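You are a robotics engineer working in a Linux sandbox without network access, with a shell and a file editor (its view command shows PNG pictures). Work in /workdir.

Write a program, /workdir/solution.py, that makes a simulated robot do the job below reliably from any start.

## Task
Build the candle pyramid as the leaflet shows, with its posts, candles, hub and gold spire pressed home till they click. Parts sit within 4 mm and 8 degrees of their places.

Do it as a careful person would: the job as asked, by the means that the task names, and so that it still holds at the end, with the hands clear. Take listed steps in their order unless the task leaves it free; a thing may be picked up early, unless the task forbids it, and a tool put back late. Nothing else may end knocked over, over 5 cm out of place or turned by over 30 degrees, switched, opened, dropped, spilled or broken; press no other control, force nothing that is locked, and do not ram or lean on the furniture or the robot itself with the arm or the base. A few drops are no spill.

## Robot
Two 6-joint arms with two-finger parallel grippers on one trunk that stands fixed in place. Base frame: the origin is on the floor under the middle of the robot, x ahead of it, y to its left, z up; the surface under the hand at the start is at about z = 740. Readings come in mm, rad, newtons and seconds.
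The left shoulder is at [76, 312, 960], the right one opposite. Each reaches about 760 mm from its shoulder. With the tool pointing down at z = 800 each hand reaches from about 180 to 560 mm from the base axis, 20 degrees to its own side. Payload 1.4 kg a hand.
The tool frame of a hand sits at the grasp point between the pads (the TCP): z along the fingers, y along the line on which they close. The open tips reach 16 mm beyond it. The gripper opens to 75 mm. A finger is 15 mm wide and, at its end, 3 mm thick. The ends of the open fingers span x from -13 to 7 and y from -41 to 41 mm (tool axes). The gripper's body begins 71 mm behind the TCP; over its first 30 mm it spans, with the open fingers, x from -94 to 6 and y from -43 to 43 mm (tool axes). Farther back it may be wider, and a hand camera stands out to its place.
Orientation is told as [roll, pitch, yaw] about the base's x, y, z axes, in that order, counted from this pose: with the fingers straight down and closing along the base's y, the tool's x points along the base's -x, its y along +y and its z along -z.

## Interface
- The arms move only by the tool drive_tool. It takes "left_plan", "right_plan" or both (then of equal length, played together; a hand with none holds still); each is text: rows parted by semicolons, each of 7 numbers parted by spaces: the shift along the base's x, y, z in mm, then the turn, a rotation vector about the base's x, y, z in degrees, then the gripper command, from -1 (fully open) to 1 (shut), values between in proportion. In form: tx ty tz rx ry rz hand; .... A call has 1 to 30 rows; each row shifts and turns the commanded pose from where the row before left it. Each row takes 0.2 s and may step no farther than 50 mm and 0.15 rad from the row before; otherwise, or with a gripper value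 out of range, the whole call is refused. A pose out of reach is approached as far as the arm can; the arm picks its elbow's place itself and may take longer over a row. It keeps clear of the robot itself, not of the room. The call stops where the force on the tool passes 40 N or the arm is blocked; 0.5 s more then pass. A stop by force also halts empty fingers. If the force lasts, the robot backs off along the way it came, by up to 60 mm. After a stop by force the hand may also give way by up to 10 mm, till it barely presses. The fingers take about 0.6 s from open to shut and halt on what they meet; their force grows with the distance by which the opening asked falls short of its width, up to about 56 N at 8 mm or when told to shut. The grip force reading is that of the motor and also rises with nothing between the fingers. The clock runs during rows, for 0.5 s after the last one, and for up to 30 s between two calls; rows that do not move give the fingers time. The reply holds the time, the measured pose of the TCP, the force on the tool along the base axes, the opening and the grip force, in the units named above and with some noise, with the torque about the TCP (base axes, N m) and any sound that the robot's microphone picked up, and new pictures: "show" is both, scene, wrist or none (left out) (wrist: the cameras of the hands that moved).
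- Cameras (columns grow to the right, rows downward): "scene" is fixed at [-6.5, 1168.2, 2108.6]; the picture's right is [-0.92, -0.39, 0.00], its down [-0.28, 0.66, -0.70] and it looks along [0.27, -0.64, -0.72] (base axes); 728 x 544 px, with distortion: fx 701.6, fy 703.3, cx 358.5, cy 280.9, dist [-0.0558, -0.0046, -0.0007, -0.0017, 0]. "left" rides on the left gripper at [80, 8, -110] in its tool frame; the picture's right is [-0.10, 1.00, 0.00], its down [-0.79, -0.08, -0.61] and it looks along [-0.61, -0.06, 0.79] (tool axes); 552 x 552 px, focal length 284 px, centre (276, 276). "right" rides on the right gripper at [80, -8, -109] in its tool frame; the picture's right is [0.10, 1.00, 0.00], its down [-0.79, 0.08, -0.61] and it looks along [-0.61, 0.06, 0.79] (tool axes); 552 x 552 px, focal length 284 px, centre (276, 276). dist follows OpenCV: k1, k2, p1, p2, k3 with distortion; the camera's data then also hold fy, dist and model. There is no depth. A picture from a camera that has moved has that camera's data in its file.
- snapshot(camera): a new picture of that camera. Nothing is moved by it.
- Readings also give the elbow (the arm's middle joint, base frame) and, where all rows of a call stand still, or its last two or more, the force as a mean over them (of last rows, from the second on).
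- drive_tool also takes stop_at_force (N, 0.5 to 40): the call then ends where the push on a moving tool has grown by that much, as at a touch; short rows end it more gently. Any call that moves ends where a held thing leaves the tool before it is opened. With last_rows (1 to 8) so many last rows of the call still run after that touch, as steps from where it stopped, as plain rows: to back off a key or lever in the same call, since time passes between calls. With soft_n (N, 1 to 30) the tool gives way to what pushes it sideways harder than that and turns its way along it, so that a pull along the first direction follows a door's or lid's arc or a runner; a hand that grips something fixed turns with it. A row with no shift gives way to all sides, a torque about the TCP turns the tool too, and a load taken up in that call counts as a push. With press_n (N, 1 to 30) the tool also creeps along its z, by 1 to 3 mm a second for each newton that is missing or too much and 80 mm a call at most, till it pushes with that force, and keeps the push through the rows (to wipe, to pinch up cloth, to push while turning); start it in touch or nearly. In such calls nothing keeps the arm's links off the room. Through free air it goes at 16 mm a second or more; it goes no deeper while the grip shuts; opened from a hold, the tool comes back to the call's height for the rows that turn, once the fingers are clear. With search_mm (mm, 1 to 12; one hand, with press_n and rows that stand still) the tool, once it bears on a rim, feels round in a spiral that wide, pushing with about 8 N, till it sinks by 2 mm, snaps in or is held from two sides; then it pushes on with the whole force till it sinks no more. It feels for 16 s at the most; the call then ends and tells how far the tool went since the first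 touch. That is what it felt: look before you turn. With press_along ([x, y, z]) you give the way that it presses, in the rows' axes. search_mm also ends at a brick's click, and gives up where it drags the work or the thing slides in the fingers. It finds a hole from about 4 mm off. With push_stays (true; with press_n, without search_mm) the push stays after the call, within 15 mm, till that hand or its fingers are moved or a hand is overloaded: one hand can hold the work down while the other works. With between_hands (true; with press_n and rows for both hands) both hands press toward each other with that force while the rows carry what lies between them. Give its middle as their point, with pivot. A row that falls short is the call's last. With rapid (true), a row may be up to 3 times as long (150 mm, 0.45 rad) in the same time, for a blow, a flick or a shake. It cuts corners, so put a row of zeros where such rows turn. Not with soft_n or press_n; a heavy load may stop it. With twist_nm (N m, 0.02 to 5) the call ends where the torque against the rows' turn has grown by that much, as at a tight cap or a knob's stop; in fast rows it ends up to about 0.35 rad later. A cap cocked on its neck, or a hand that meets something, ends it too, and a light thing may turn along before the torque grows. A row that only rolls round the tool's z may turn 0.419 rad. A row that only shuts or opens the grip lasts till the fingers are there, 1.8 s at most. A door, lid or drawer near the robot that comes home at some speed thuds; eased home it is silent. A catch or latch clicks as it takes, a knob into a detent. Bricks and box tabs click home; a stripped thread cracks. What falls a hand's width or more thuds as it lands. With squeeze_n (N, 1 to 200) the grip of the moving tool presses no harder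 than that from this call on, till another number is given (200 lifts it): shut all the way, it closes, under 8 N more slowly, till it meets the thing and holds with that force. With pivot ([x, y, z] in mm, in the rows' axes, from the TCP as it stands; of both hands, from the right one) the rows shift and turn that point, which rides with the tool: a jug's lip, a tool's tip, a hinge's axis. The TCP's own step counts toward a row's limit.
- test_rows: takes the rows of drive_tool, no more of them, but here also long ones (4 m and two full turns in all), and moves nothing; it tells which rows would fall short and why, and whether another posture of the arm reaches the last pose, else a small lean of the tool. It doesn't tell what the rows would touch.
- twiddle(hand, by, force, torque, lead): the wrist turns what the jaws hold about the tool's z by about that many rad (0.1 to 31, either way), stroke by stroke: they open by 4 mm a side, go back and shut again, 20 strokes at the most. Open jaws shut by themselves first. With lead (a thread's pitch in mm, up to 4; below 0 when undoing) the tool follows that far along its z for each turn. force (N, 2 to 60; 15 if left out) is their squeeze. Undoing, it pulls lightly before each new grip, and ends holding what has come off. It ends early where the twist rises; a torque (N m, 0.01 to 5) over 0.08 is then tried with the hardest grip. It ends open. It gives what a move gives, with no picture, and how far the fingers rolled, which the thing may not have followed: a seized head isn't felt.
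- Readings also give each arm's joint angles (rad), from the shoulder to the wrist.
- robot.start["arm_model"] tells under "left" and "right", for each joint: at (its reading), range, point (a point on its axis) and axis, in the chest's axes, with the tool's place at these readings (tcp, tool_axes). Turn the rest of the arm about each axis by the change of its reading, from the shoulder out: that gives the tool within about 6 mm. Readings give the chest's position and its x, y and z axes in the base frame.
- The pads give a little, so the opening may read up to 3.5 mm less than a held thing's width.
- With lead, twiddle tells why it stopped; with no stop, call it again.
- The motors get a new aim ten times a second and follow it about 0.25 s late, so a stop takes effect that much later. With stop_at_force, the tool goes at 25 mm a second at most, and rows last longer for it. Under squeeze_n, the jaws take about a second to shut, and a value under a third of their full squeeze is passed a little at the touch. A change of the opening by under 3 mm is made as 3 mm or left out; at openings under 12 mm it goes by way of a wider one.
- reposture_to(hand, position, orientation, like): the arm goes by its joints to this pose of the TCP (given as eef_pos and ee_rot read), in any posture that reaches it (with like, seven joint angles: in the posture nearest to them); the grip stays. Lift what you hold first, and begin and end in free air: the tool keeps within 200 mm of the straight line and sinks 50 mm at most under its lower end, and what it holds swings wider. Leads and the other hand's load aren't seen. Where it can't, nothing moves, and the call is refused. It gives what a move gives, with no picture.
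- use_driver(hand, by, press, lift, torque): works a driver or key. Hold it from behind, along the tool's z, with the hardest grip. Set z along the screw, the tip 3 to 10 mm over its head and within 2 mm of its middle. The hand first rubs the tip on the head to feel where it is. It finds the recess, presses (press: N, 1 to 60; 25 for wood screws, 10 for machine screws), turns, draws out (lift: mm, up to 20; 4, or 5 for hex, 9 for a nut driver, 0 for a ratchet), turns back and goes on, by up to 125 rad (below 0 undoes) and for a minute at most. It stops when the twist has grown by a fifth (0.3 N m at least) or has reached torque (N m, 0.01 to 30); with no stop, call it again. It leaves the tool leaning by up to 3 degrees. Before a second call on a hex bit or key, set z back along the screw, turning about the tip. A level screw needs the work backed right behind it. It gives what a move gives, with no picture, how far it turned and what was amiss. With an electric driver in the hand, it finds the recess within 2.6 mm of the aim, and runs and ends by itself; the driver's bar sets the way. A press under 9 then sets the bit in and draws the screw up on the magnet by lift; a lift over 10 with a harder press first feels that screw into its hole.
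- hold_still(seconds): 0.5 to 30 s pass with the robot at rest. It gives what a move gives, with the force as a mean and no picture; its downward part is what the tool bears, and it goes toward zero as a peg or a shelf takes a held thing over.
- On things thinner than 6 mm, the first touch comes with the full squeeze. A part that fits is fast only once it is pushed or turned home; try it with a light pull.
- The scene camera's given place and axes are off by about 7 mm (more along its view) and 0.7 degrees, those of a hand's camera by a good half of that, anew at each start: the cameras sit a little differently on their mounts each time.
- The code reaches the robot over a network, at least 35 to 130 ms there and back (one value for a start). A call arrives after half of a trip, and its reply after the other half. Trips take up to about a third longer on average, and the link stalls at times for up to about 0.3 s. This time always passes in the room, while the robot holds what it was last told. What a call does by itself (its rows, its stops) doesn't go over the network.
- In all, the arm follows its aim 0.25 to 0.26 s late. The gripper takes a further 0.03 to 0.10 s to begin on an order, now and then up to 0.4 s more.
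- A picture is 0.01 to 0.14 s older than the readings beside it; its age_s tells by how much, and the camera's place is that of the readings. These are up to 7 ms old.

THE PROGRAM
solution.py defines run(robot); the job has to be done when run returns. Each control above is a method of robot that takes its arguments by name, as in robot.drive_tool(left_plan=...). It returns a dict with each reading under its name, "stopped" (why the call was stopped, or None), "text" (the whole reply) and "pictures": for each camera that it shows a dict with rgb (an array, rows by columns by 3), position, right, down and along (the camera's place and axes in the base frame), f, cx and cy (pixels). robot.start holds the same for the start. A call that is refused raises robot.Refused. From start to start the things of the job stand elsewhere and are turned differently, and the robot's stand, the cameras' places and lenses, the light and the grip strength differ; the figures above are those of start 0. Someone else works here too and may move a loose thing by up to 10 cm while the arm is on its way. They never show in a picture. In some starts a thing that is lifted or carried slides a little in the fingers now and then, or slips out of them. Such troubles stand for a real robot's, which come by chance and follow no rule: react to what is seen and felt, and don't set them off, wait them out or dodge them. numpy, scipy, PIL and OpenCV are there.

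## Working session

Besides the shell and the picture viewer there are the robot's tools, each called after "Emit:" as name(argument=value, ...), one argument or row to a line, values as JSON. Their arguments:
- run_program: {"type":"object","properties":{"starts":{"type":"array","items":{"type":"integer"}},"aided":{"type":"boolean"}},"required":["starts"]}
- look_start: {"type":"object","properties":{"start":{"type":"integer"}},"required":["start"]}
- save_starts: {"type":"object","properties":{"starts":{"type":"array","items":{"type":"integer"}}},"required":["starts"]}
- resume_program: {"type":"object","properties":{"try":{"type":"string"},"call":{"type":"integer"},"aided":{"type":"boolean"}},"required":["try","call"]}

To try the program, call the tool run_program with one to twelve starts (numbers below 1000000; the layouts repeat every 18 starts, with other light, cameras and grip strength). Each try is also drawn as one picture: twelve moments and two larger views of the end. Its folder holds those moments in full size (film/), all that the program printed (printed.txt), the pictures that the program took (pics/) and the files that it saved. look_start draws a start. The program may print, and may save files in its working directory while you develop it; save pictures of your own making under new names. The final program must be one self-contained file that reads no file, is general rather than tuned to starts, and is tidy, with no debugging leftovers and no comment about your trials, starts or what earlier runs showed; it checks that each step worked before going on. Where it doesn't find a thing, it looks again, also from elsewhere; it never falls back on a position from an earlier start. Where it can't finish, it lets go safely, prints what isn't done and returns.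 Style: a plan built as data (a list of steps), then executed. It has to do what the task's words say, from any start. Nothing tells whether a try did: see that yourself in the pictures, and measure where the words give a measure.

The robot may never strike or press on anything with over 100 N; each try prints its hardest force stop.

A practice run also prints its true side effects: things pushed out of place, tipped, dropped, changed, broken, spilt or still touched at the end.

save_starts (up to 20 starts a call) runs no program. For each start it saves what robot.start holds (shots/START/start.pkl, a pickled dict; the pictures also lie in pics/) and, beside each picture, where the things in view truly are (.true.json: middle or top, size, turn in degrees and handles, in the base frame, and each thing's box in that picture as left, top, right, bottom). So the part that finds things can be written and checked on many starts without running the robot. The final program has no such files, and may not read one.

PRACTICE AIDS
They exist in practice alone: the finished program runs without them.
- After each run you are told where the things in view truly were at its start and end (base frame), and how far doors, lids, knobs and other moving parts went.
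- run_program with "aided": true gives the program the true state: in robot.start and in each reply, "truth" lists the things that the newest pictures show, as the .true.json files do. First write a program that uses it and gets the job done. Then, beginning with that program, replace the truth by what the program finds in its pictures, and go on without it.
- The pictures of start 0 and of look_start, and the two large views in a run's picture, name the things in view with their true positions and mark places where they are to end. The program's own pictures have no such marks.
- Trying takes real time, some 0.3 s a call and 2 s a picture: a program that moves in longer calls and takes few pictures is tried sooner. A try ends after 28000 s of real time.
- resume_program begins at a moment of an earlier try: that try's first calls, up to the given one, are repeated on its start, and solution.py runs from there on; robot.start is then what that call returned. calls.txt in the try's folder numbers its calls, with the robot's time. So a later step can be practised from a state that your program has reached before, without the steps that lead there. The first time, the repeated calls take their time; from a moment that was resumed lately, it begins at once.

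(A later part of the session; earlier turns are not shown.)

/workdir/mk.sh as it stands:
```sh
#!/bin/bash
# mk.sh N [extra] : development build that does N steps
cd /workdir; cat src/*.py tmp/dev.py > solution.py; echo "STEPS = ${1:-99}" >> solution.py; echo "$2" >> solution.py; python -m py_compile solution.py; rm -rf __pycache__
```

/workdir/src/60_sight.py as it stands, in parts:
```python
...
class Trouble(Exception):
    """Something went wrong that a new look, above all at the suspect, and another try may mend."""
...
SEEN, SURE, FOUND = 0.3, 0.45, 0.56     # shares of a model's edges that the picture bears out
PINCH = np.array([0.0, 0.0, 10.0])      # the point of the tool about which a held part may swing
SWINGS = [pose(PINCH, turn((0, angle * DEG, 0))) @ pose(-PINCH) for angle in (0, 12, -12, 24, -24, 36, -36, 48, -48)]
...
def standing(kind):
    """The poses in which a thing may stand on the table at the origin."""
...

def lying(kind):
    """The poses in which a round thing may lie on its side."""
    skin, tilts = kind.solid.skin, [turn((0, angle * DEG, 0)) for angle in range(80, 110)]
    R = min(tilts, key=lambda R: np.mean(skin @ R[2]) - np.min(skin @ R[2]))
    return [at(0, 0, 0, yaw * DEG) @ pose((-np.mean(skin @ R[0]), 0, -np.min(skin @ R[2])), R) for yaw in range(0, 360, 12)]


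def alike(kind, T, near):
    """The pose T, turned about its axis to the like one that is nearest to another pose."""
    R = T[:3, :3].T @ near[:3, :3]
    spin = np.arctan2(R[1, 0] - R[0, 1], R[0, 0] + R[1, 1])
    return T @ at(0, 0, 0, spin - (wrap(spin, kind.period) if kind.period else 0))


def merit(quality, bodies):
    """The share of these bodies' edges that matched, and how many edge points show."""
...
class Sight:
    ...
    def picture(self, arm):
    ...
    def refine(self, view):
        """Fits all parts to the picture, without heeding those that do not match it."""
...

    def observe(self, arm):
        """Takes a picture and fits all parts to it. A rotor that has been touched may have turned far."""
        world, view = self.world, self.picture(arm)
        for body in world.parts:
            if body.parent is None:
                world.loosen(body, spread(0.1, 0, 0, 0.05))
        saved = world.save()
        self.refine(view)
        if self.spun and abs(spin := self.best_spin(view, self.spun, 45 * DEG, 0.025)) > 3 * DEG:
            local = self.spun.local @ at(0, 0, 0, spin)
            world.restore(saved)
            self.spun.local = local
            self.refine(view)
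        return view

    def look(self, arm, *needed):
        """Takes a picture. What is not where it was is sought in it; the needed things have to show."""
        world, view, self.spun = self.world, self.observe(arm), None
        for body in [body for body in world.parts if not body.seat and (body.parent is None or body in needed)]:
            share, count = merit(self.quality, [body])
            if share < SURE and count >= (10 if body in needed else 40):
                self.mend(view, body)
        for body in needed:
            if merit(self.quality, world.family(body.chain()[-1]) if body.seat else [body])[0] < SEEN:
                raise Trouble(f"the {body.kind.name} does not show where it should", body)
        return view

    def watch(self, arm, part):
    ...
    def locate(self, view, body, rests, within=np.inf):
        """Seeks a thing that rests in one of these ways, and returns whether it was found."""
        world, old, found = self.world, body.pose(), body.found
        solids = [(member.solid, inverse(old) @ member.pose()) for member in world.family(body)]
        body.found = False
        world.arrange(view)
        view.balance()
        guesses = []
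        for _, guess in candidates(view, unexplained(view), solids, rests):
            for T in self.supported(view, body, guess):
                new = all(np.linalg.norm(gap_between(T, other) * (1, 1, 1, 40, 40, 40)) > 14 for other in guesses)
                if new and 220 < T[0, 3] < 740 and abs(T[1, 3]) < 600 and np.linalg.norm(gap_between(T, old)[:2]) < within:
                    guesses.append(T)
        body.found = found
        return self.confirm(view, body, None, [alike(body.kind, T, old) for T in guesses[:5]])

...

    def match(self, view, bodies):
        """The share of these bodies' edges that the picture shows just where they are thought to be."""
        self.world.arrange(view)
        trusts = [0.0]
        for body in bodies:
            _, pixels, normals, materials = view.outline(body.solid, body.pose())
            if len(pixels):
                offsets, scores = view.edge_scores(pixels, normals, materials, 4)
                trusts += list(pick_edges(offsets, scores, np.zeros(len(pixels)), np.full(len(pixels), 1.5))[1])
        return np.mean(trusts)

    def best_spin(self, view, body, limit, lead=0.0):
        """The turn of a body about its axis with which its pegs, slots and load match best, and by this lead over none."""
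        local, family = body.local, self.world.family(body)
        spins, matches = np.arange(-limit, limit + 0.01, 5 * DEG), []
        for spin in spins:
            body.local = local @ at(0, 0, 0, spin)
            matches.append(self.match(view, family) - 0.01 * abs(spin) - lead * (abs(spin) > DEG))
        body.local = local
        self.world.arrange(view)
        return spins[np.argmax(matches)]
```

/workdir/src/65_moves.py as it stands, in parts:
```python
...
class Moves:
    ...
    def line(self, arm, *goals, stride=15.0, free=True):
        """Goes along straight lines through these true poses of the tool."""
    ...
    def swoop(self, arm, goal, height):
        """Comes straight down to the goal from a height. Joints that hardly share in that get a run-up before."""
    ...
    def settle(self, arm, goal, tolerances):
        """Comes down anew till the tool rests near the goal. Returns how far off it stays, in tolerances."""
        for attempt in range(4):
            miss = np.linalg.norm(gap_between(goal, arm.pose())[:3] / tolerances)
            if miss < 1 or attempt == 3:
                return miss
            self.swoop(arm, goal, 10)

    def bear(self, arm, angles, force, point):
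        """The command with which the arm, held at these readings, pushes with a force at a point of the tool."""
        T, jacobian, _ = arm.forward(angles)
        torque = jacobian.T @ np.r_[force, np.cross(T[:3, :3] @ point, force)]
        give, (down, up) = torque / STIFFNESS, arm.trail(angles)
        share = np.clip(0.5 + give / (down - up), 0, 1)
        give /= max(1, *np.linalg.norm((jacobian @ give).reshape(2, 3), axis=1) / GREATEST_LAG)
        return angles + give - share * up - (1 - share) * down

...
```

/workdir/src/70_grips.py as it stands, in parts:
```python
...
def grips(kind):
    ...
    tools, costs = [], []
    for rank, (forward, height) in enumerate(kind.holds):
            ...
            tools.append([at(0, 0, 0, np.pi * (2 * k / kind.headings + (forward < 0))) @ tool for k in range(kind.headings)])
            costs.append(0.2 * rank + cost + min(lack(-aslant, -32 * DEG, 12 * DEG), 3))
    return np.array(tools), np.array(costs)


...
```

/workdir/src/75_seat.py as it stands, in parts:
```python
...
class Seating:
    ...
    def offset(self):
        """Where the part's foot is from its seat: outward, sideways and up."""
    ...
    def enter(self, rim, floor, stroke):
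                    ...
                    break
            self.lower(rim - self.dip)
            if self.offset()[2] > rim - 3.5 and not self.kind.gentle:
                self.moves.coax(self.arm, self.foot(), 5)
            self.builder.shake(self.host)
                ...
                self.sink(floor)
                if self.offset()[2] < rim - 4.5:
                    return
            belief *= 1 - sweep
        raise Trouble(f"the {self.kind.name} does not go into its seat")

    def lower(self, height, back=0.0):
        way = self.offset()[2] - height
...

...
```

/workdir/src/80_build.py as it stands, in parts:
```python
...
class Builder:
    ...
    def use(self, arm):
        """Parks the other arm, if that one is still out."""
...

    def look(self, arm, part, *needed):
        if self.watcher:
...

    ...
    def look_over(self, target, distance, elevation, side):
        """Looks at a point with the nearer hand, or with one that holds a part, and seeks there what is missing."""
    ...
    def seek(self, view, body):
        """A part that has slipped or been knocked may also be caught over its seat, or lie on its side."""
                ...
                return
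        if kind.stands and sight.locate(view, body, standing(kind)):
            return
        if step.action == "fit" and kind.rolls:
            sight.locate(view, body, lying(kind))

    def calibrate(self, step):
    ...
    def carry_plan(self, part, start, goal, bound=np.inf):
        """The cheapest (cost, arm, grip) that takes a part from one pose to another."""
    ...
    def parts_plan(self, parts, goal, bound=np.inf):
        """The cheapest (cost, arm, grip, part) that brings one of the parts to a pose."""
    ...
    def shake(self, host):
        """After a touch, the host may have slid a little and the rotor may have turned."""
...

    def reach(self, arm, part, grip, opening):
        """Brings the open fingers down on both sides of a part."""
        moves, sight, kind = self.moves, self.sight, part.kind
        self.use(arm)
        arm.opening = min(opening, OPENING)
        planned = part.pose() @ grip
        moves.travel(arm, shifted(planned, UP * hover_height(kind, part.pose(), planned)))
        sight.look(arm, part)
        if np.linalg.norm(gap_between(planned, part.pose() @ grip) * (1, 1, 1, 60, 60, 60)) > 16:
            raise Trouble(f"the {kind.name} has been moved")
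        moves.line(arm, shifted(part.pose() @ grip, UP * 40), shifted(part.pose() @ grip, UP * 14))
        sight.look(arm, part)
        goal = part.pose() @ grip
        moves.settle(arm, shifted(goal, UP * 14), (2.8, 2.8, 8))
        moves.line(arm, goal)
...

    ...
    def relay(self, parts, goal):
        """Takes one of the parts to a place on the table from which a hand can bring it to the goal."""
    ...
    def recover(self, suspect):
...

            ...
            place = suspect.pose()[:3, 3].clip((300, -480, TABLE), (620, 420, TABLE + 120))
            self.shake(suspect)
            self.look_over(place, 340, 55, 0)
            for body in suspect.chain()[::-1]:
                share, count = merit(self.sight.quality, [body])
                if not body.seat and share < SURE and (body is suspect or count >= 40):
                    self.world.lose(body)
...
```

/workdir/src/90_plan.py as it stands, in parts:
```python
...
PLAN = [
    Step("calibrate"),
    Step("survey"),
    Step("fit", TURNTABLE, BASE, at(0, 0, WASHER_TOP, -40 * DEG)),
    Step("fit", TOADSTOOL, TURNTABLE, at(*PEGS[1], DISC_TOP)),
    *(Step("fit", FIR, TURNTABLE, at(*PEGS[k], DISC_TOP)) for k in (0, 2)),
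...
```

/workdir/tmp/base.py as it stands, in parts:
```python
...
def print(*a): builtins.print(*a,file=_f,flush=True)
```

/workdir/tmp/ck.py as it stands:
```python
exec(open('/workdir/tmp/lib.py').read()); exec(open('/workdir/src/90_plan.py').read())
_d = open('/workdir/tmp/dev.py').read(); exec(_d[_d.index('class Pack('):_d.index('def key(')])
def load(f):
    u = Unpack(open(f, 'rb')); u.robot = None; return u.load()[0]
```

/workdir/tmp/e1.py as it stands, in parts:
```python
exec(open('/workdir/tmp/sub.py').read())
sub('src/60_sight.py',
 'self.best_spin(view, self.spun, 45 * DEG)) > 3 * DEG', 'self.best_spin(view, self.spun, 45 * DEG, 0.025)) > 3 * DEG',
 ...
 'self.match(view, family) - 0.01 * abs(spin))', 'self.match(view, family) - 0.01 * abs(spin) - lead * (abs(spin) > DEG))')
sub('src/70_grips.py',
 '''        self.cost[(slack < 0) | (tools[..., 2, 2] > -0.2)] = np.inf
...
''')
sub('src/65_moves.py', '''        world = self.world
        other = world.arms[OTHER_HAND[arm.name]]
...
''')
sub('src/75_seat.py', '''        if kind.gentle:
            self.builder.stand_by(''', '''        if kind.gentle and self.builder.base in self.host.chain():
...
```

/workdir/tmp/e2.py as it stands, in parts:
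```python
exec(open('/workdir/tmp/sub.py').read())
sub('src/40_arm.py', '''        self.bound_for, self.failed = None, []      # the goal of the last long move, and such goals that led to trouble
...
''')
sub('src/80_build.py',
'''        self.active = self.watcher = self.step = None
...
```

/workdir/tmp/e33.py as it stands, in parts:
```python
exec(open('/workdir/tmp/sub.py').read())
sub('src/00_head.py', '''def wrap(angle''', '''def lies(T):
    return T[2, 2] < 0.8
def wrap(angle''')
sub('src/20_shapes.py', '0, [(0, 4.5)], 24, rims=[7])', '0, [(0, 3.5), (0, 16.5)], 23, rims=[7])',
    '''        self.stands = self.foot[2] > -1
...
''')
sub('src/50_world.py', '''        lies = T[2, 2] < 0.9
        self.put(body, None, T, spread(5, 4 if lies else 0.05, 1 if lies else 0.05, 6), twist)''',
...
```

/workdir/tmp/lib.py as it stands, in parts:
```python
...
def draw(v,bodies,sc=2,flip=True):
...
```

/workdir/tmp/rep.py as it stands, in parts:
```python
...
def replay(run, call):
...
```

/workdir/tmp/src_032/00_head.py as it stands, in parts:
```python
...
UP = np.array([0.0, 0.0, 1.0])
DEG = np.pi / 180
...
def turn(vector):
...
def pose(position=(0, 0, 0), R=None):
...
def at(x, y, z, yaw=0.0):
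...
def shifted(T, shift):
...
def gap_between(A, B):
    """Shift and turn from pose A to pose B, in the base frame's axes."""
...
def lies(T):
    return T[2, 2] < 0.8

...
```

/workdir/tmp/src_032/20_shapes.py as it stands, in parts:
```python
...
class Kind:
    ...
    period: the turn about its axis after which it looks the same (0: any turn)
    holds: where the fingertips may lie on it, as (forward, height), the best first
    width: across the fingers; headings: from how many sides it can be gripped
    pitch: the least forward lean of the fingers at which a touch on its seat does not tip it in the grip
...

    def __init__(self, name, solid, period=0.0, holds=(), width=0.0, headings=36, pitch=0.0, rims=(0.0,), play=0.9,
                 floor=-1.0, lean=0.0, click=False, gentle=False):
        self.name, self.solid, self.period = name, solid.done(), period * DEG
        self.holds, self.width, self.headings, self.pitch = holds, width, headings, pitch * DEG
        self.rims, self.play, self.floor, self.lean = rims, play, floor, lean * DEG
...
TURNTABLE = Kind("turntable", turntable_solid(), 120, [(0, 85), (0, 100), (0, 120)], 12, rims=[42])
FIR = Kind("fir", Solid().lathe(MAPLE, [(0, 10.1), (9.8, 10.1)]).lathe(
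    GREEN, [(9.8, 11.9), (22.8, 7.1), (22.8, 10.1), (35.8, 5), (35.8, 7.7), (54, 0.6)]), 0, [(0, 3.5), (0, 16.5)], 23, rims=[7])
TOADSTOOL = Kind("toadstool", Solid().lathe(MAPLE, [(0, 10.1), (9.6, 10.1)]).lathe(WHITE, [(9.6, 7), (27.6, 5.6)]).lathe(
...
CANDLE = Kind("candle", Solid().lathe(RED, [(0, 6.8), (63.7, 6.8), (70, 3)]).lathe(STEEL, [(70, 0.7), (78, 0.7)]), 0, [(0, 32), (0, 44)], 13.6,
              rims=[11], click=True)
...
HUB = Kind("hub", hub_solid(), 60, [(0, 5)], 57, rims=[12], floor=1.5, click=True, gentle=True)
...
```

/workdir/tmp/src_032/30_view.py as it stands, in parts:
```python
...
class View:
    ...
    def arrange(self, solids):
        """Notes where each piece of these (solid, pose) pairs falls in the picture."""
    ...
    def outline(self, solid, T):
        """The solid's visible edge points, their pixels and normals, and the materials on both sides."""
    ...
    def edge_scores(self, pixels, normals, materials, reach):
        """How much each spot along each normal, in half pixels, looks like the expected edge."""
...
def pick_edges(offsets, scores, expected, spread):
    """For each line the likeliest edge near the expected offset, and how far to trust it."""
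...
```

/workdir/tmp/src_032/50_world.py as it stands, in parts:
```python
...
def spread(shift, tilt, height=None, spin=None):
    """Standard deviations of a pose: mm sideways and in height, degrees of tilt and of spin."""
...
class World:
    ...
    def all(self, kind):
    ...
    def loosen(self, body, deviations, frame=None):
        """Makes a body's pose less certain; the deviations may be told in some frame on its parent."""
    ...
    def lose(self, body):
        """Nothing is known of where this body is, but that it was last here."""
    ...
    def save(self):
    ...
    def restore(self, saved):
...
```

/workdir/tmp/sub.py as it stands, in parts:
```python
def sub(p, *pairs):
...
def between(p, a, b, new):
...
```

```bash
cd /workdir; cat > tmp/e3.py <<'E'
exec(open('/workdir/tmp/sub.py').read())
between('src/60_sight.py', 'def lying(kind):', 'def alike(', '''def lying(kind, tilts=range(80, 110)):
    """The poses in which a round thing may lie on its side, tilted by the steadiest of these degrees."""
    skin = kind.solid.skin
    R = min((turn((0, tilt * DEG, 0)) for tilt in tilts), key=lambda R: np.mean(skin @ R[2]) - np.min(skin @ R[2]))
    rest = pose((-np.mean(skin @ R[0]), 0, -np.min(skin @ R[2])), R)
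    return [at(0, 0, 0, yaw * DEG) @ rest for yaw in range(0, 360, 12)]


def fallen(kind):
    """The poses in which a round thing may lie, or lean on something."""
    return lying(kind) + lying(kind, [42])[::2] + lying(kind, [64])[::2]


''')
between('src/60_sight.py', '    def observe(self, arm):', '    def look(self', '''    def observe(self, arm):
        """Takes a picture and fits all parts to it."""
        world, view = self.world, self.picture(arm)
        for body in world.parts:
            if body.parent is None:
                world.loosen(body, spread(0.1, 0, 0, 0.05))
        saved = world.save()
        self.refine(view)
        for body in world.parts:
            limit = self.spin_doubt(body)
            if limit and abs(spin := self.best_spin(view, body, limit, CLEAR_LEAD)) > 3 * DEG:
                local = body.local @ at(0, 0, 0, spin)
                world.restore(saved)
                body.local = local
                world.loosen(body, spread(0, 0, 0, 3), local)
                saved = world.save()
                self.refine(view)
        return view

    def spin_doubt(self, body):
        """How far off its turn may be: of a rotor that has been touched, or of a body that only small pegs or slots tell it by."""
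        bare = body.kind is TURNTABLE and len(self.world.family(body)) == 1 or body.kind is HUB and not body.seat
        if bare and merit(self.quality, [body])[1] >= 60:
            return body.kind.period / 2
        return 45 * DEG * (body is self.spun)

''')
between('src/60_sight.py', '    def match(self, view, bodies):', '', '''    def match(self, view, bodies):
        """By about how many edge points the picture shows these bodies just where they are thought to be."""
        self.world.arrange(view)
        total = 0.0
        for body in bodies:
            _, pixels, normals, materials = view.outline(body.solid, body.pose())
            if len(pixels):
                offsets, scores = view.edge_scores(pixels, normals, materials, 4)
                total += np.sum(pick_edges(offsets, scores, np.zeros(len(pixels)), np.full(len(pixels), 1.5))[1] - SEEN)
        return total

    def best_spin(self, view, body, limit, lead=0.0):
        """The turn of a body about its axis with which its pegs, slots and load match best, and by this lead over none."""
        local, family = body.local, self.world.family(body)
        spins, matches = np.arange(-limit, limit + 0.01, 5 * DEG), []
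        for spin in spins:
            body.local = local @ at(0, 0, 0, spin)
            matches.append(self.match(view, family) - lead * (abs(spin) > DEG))
        body.local = local
        self.world.arrange(view)
        return spins[np.argmax(matches)]
''')
sub('src/60_sight.py', '''PINCH = np''', '''CLEAR_LEAD = 4.5                        # edge points
PINCH = np''', 'for T in guesses[:5]])', 'for T in guesses[:4 + len(rests) // 12]])')
sub('src/00_head.py', 'T[2, 2] < 0.8', 'T[2, 2] < 0.9')
sub('src/80_build.py', '''        if kind.stands and sight.locate(view, body, standing(kind)):
            return
        if step.action == "fit" and kind.rolls:
            sight.locate(view, body, lying(kind))
''', '''        rests = (standing(kind) if kind.stands else []) + (fallen(kind) if kind.rolls and step.action == "fit" else [])
        if rests:
            sight.locate(view, body, rests)
''',
'''        sight.look(arm, part)
        if np.linalg.norm(gap_between(planned, part.pose() @ grip) * (1, 1, 1, 60, 60, 60)) > 16:
            raise Trouble(f"the {kind.name} has been moved")
        moves.line(arm, shifted(part.pose() @ grip, UP * 40), shifted(part.pose() @ grip, UP * 14))
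        sight.look(arm, part)
        goal = part.pose() @ grip
''', '''        goal = self.sighted(arm, part, grip, planned)
        moves.line(arm, shifted(goal, UP * 40), shifted(goal, UP * 14))
        goal = self.sighted(arm, part, grip, goal)
''',
'''        moves, sight, kind = self.moves, self.sight, part.kind
        self.use(arm)
''', '''        moves, kind = self.moves, part.kind
        self.use(arm)
''',
'''    def reach(self, arm, part, grip, opening):''', '''    def sighted(self, arm, part, grip, planned):
        """The tool's pose for a grip on a part, after a look. It has to be near the planned one."""
        self.sight.look(arm, part)
        goal = part.pose() @ grip
        if np.linalg.norm(gap_between(planned, goal) * (1, 1, 1, 60, 60, 60)) > 16:
            raise Trouble(f"the {part.kind.name} has been moved")
        return goal

    def reach(self, arm, part, grip, opening):''',
'''            self.shake(suspect)
            self.look_over(place, 340, 55, 0)
''', '''            self.shake(suspect)
            if suspect.parent is None and suspect.kind.rolls:
                self.world.lose(suspect)
            self.look_over(place, 340, 55, 0)
''')
sub('src/20_shapes.py', '''    holds: where the fingertips may lie on it, as (forward, height), the best first
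''', '''    holds: where the fingertips may lie on it, as (forward, height); each one costs a step more than the last
''', 'holds=(), width=0.0, headings=36, pitch=0.0, rims=(0.0,), play=0.9,\n                 floor', 'holds=(), width=0.0, headings=36, step=0.2, pitch=0.0, rims=(0.0,),\n                 play=0.9, floor',
'self.holds, self.width, self.headings, self.pitch = holds, width, headings, pitch * DEG', 'self.holds, self.step, self.width, self.headings, self.pitch = holds, step, width, headings, pitch * DEG',
'0, [(0, 3.5), (0, 16.5)], 23, rims=[7])', '0, [(1, 4), (2, 16.5)], 23, step=1.6, rims=[7])')
sub('src/70_grips.py', '0.2 * rank + cost', 'kind.step * rank + cost')
sub('src/75_seat.py', '''                    break
            self.lower(rim - self.dip)
''', '''                    break
            if self.offset()[2] > rim + self.hover + 8:
                raise Trouble(f"the {self.kind.name} is caught above its seat")
            self.lower(rim - self.dip)
''', '''                if self.offset()[2] < rim - 4.5:
                    return
''', '''                if self.offset()[2] < rim - 4.5 or self.sticks(rim):
                    return
''', '''    def lower(self, height, back=0.0):''', '''    def sticks(self, rim):
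        """Whether a part that is held up shows to be in so far that a lift would tug at its host."""
        if self.kind.lean or not self.kind.gentle:
            return False
        self.look()
        return self.offset()[2] < rim - 3

    def lower(self, height, back=0.0):''')
between('src/65_moves.py', '        for attempt in range(4):\n            miss', '    def bear(', '''        aim = goal
        for attempt in range(4):
            miss = gap_between(goal, arm.pose())[:3]
            if np.linalg.norm(miss / tolerances) < 1 or attempt == 3:
                return np.linalg.norm(miss / tolerances)
            aim = shifted(aim, -np.clip(0.5 * miss, -2, 2) * (attempt > 0))
            self.swoop(arm, aim, 10)

''')
E
python tmp/e3.py; cat tmp/lib.py; cat tmp/z13.py
```

```text
import pickle,sys,time,os,json,glob
for f in sorted(glob.glob('/workdir/src/[0-8]*.py')): exec(compile(open(f).read(),f,'exec'))
np.set_printoptions(linewidth=220,suppress=True,precision=2)
NAMES={'pyramid base':BASE,'turntable':TURNTABLE,'little fir':FIR,'little toadstool':TOADSTOOL,'crown plate':CROWN,'fan vane':VANE,'turned post':POST,'red candle':CANDLE,'fan hub':HUB}
def shot(k):
    d=pickle.load(open(f'/workdir/shots/{k}/start.pkl','rb')); d['truth']=[t for c in ('scene','left','right') for t in json.load(open(f'/workdir/shots/{k}/pics/000_{c}.true.json'))['things']]; return d
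def draw(v,bodies,sc=2,flip=True):
    im=cv2.resize(v.rgb.astype('u1')[:,:,::-1],None,fx=sc,fy=sc,interpolation=cv2.INTER_CUBIC)
    for b in bodies:
        s,T=b if isinstance(b,tuple) else (b.solid,b.pose())
        for p in v.outline(s,T)[1]:
            q=((p+.5)*sc-.5)*16; cv2.circle(im,tuple(int(x) for x in q),int(6*min(sc,2)),(255,0,255),-1,cv2.LINE_AA,4)
    return im[::-1,::-1].copy() if flip else im
exec(open('/workdir/tmp/rep.py').read())
for call in (147, 149, 151, 154):
    b, w, arm, v = replay('030_start201', call); w.popped = 0; b.watcher = None
    fir = [x for x in w.all(FIR) if not x.found or lies(x.pose())][0]; fir.found = False
    b.step = PLAN[4]; t = time.time(); b.sight.refine(v); b.seek(v, fir)
    print(call, fir.found, fir.pose()[:3, 3], fir.pose()[:3, 2], b.sight.quality.get(fir), '%.0fs' % (time.time() - t))
    if fir.found:
        im = draw(v, [fir], 3); cv2.imwrite('tmp/o%d.jpg' % call, im)
        goal = w.all(TURNTABLE)[0].pose() @ PLAN[4].seat
        print('  direct', b.parts_plan([fir], goal)[0])
        b.pick = lambda arm, part, grip: print('  pick', arm.name, (part.pose() @ grip)[:3, 2:].T); b.set_down = lambda arm, T: print('  stop', T[:3, 2:].T, b.carry_plan(fir, T, goal)[0])
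        t = time.time(); b.relay([fir], goal); print('  %.0fs' % (time.time() - t))
```

```bash
cd /workdir; for s in 300 311; do grep -A40 "FORCED DROP" runs/032_start$s/out.txt | grep -E "DROP|dropped|look|confirm" | cut -c1-130 | head -12; done; cat > tmp/z21.py <<'E'
exec(open('/workdir/tmp/rep.py').read())
import sys
run,kindname,near=sys.argv[1],sys.argv[2],np.array(eval(sys.argv[3]))
kind={'fir':FIR,'candle':CANDLE}[kindname]
ims=[]
for call in map(int,sys.argv[4:]):
    b, w, arm, v = replay(run, call); w.popped = 0; b.watcher = None
    for a in b.arms: a.failed=[]; a.load=None
    lost=[x for x in w.all(kind) if not x.found]
    part = lost[0] if lost else min(w.all(kind),key=lambda x: np.linalg.norm(x.pose()[:2,3]-near)); part.found = False; part.stock=(None,None)
    b.step = [s for s in PLAN if s.kind is kind][0]; t = time.time(); b.sight.refine(v); b.seek(v, part)
    print(call, part.found, part.pose()[:3, 3], part.pose()[:3, 2], b.sight.quality.get(part), '%.0fs' % (time.time() - t))
    ims.append(draw(v, [part] if part.found else [], 2)[400:])
    if part.found:
        goal = w.all(b.step.host)[0].pose() @ b.step.seat
        print('  direct', b.parts_plan([part], goal)[0])
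        b.pick = lambda arm, part, grip: print('  pick', arm.name, (part.pose() @ grip)[:3, 2:].T); b.set_down = lambda arm, T: print('  stop', T[:3, 2:].T, b.carry_plan(part, T, goal)[0])
        t = time.time(); b.relay([part], goal); print('  %.0fs' % (time.time() - t))
cv2.imwrite('/workdir/tmp/o.jpg',np.vstack(ims))
E
python tmp/z21.py 033_start400 fir "(420,316)" 95 97 153
```

```text
265  476 1793    FORCED DROP candle 0.32
266  478 1805    dropped at <517.9 95.4 919.7 p3 h10>
274  490 1843   look left base 0.84/187  
274  490 1843   confirm candle post rack 1 False  
274  490 1843   confirm candle base 2 False  
274  490 1843   confirm candle None 0 False  
274  490 1844   confirm candle None 4 True <516.7 91.7 746.8 p89 h66> (np.float64(0.8324237596076631), 40)
276  523 1964      look left candle 0.79/65 base 0.83/154  
281  538 2005     look right candle 0.00/0 base 0.77/71  
257  470 1879    FORCED DROP candle 0.70
258  475 1898    dropped at <438.5 -141.9 952.6 p0 h11>
265  485 1928   look right base 0.83/189  
265  485 1928   confirm candle post rack 1 False  
265  485 1928   confirm candle base 2 False  
265  485 1928   confirm candle None 1 False  
265  485 1929   confirm candle None 3 True <338.5 -189.3 746.7 p86 h109> (np.float64(0.8703284202515056), 47)
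95 True [408.95 314.73 746.84] [0.69 0.09 0.71] (np.float64(0.8207460363186091), 41) 6s
  direct 5.063782714077965
  pick left [[  0.31  -0.14  -0.94]
 [412.97 317.43 766.76]]
  stop [[  0.31   0.94  -0.16]
 [323.62 200.35 753.56]] 6.138187286993646
  50s
97 True [408.66 314.65 747.05] [0.73 0.09 0.68] (np.float64(0.8202058472601291), 42) 6s
  direct 5.180053133523376
  pick left [[  0.26  -0.04  -0.96]
 [413.64 316.23 766.87]]
  stop [[  0.31   0.94  -0.16]
 [323.62 200.35 753.56]] 6.261587482434109
  59s
153 True [405.86 315.68 747.54] [0.72 0.09 0.69] (np.float64(0.6296946157791573), 69) 2s
  direct 6.748121025503617
  pick left [[  0.27  -0.15  -0.95]
 [410.63 318.53 767.27]]
  stop [[  0.8    0.58  -0.16]
 [313.29 127.86 753.56]] 6.4954059269036115
  62s
```

View /workdir/tmp/o.jpg

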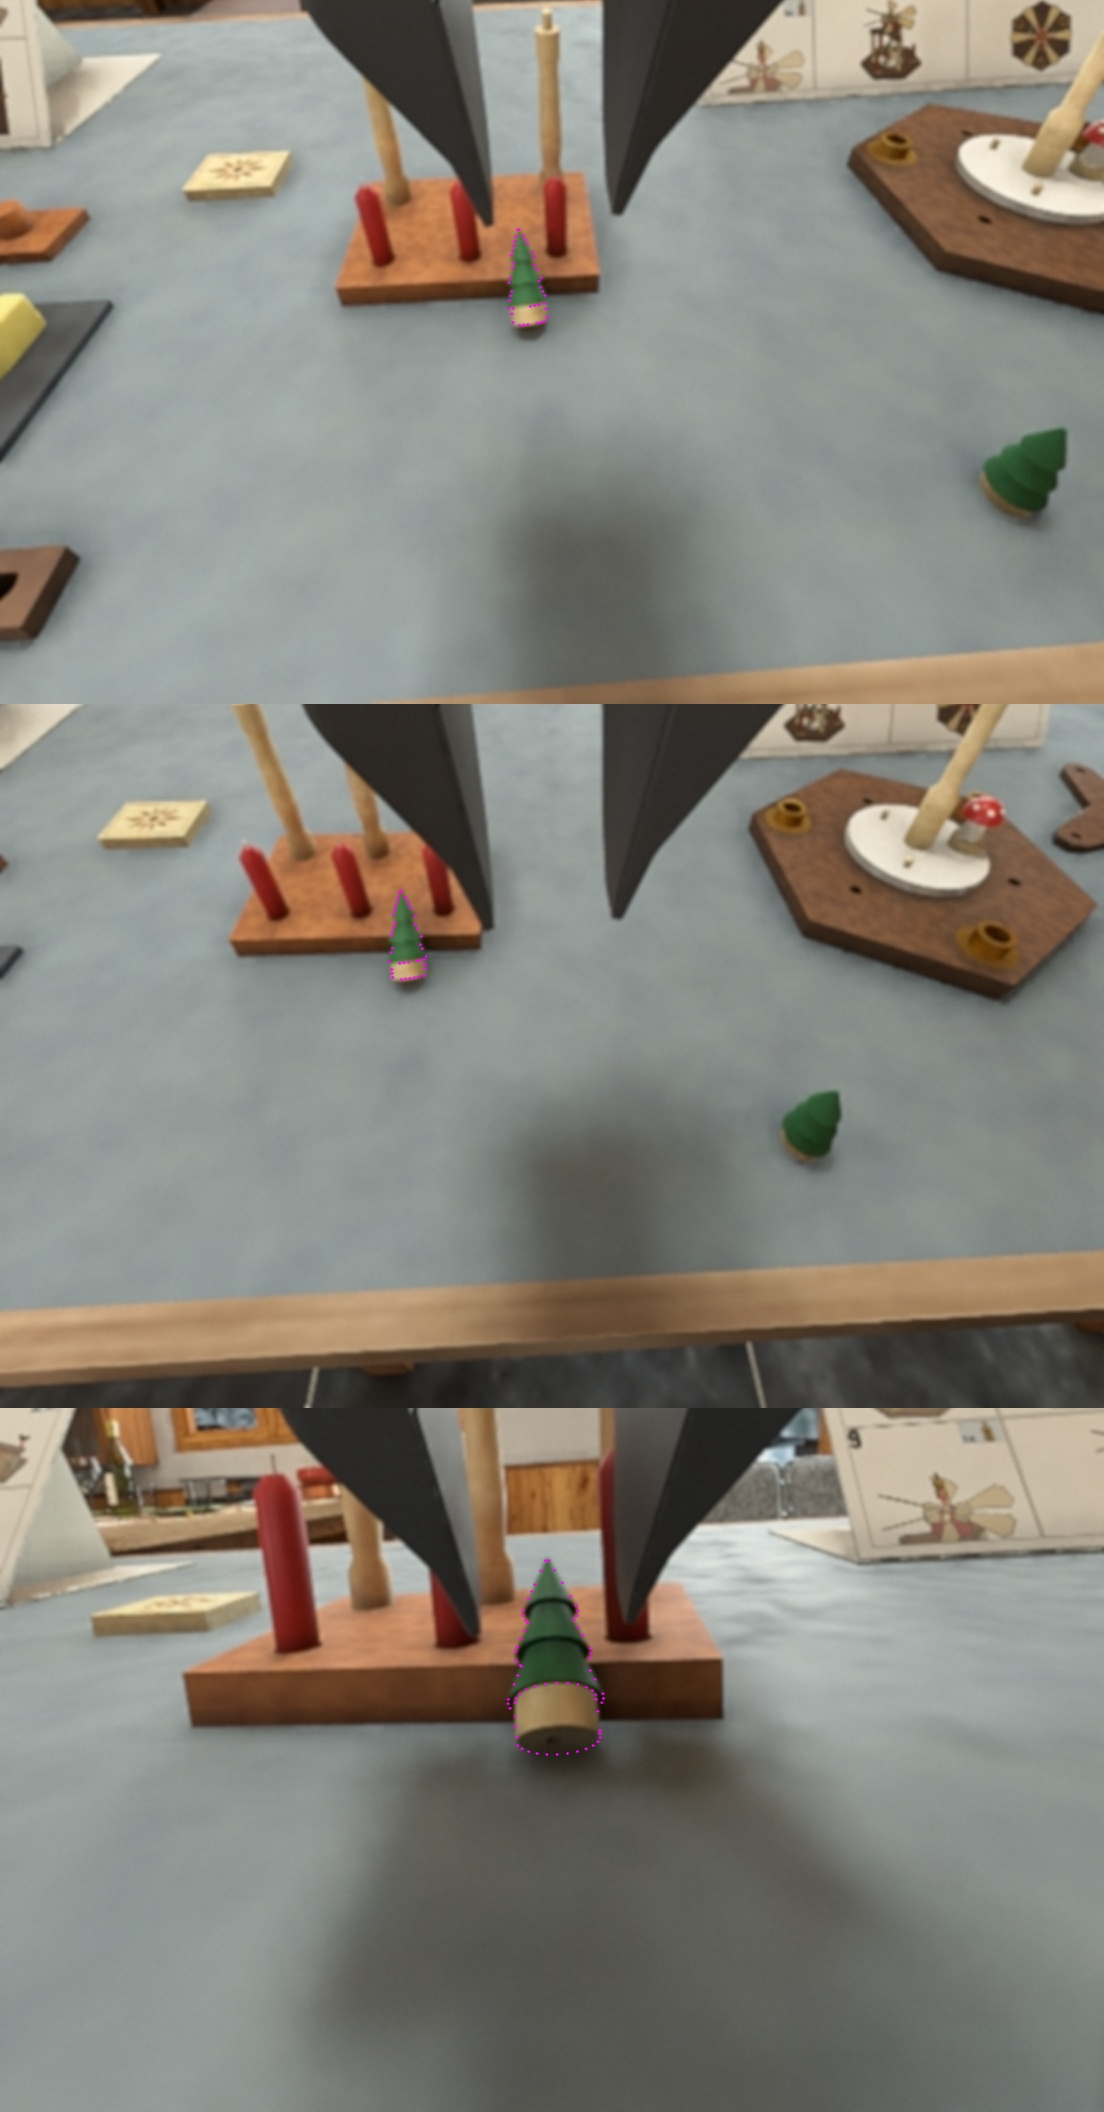

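```bash
cd /workdir; ./mk.sh 99 "MAX_TROUBLES=24; MAX_CALLS=1200; FORCE_DROPS=False"; cat tmp/mock.py | head -60; (python tmp/mock.py 5 & python tmp/mock.py 16; wait) 2>&1 | tail -15
```

```text
# smoke test of the whole plan with perfect sight and no contact: mock.py start
import sys, json, pickle, os
os.makedirs('/tmp/mock', exist_ok=True); os.chdir('/tmp/mock')
exec(compile(open('/workdir/solution.py').read(), 'solution.py', 'exec'))
from scipy.spatial.transform import Rotation as Rot
k = int(sys.argv[1]); st = pickle.load(open(f'/workdir/shots/{k}/start.pkl', 'rb'))
things = [t for t in json.load(open(f'/workdir/shots/{k}/pics/000_scene.true.json'))['things']]
tr = lambda n: [t for t in things if t['name'] == n]
class Fake:
    Refused = type('Refused', (Exception,), {})
    def __init__(s):
        s.start = st; s.t = 0; s.arms = {n: Arm(n, st) for n in HANDS}; s.cmd = {n: a.forward(a.command)[0] for n, a in s.arms.items()}; s.r = dict(st)
    def drive_tool(s, **kw):
        n = 'left' if 'left_plan' in kw else 'right'; rows = np.array([[float(x) for x in r.split()] for r in kw[n + '_plan'].split(';')]); assert len(rows) <= 30
        for r in rows:
            assert np.linalg.norm(r[:3]) <= 50 and np.linalg.norm(r[3:6]) * DEG <= .15 and abs(r[6]) <= 1, r
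            s.cmd[n] = moved(s.cmd[n], np.r_[r[:3], r[3:6] * DEG]); a = s.arms[n]; q = a.solve(s.cmd[n]); a.load = B.world.arms[n].load; tr_ = a.trail(q); a.angles = np.clip(a.angles, q + tr_[1], q + tr_[0])
        T = a.forward(a.angles)[0]; s.t += .2 * len(rows) + .5; gap = (1 - r[6]) / 2 * 75
        if gap < 1: gap = min(B.world.kit, key=lambda b: np.linalg.norm(carry(b.pose(), b.solid.skin) - T[:3, 3], axis=1).min() + 99 * (not b.kind.width)).kind.width if not B.world.arms[n].load else B.world.arms[n].load.kind.width
        s.r.update({'time': s.t, n + '_eef_pos': T[:3, 3], n + '_ee_rot': Rot.from_matrix(T[:3, :3] @ np.diag([-1., 1, -1])).as_euler('xyz'), n + '_finger_gap': gap, 'text': '', 'stopped': None})
        return dict(s.r)
def place(w):
    def put(kind, x, y, yaw=0, i=0): w.put(w.all(kind)[i], None, at(x, y, TABLE, yaw * DEG), np.zeros(6))
    t = tr('pyramid base')[0]; put(BASE, *t['centre'][:2], t['yaw'] + 90)
    t = tr('turntable')[0]; put(TURNTABLE, *t['centre'][:2], t['yaw'] + 90)
    for i, c in enumerate(([t['centre'] for t in tr('little fir')] + [(330, 300), (300, 230)])[:2]): put(FIR, *c[:2], 0, i)
    put(TOADSTOOL, *([t['centre'] for t in tr('little toadstool')] + [(400, 150)])[0][:2])
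    t = tr('crown plate')[0]; put(CROWN, *t['centre'][:2], t['yaw'] + 90)
    c = np.mean([t['centre'] for t in tr('turned post') + tr('red candle')], 0); put(POST_RACK, *c[:2], tr('turned post')[0]['yaw'] + 90)
    c = np.mean([t['centre'] for t in tr('fan vane')], 0); y = tr('fan vane')[0]['yaw']; put(VANE_RACK, *(c[:2] - 36 * np.array([np.cos(y * DEG), np.sin(y * DEG)])), y)
    put(HUB, 540, -450); put(SPIRE, 620, -420)
def fake_look(self, arm, *needed): note('look', arm.name); self.spun = None; self.quality = {b: (.8, 100) for b in self.world.parts}
Sight.look = Sight.watch = fake_look; Sight.calibrate = lambda s, a: None
def fake_push(self, arm, force, point): self.world.clicks += force > 10
Moves.push = fake_push; Moves.coax = lambda s, arm, p, d: s.line(arm, shifted(arm.pose(), -UP * min(d, 1.5)), free=False)
_init = Builder.__init__
def init(self, robot):
    global B; _init(self, robot); B = self; place(self.world)
Builder.__init__ = init; checkpoint = lambda b, i: None
run(Fake()); print(k, 'calls', ST['calls'], 'time', ST['time'], 'real', time.time() - T0)
5 calls 374 time 746.3999999999995 real 83.59165573120117
16 calls 391 time 786.6999999999999 real 93.40004682540894
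```

```bash
cd /workdir; ls; ls runs | tail -15; wc -l src/*.py solution.py; tail -5 solution.py
```

```text
mk.sh
pics
runs
shots
solution.py
src
src_bak_021
start0
tmp
032_start311
032_start315
032_start317
033_start400
033_start401
033_start402
033_start403
033_start404
033_start405
033_start406
033_start407
033_start408
033_start409
033_start410
033_start411
   110 src/00_head.py
   108 src/10_solid.py
    19 src/15_colours.py
   130 src/20_shapes.py
   150 src/30_view.py
   141 src/40_arm.py
   213 src/50_world.py
    58 src/55_find.py
   212 src/60_sight.py
   201 src/65_moves.py
    95 src/70_grips.py
   129 src/75_seat.py
   520 src/80_build.py
    33 src/90_plan.py
    30 src/95_run.py
  2288 solution.py
  4437 total
            checkpoint(b, i + 1)
    except Exception:
        note(traceback.format_exc()); print(traceback.format_exc()[-300:])
STEPS = 99
MAX_TROUBLES=24; MAX_CALLS=1200; FORCE_DROPS=False
```

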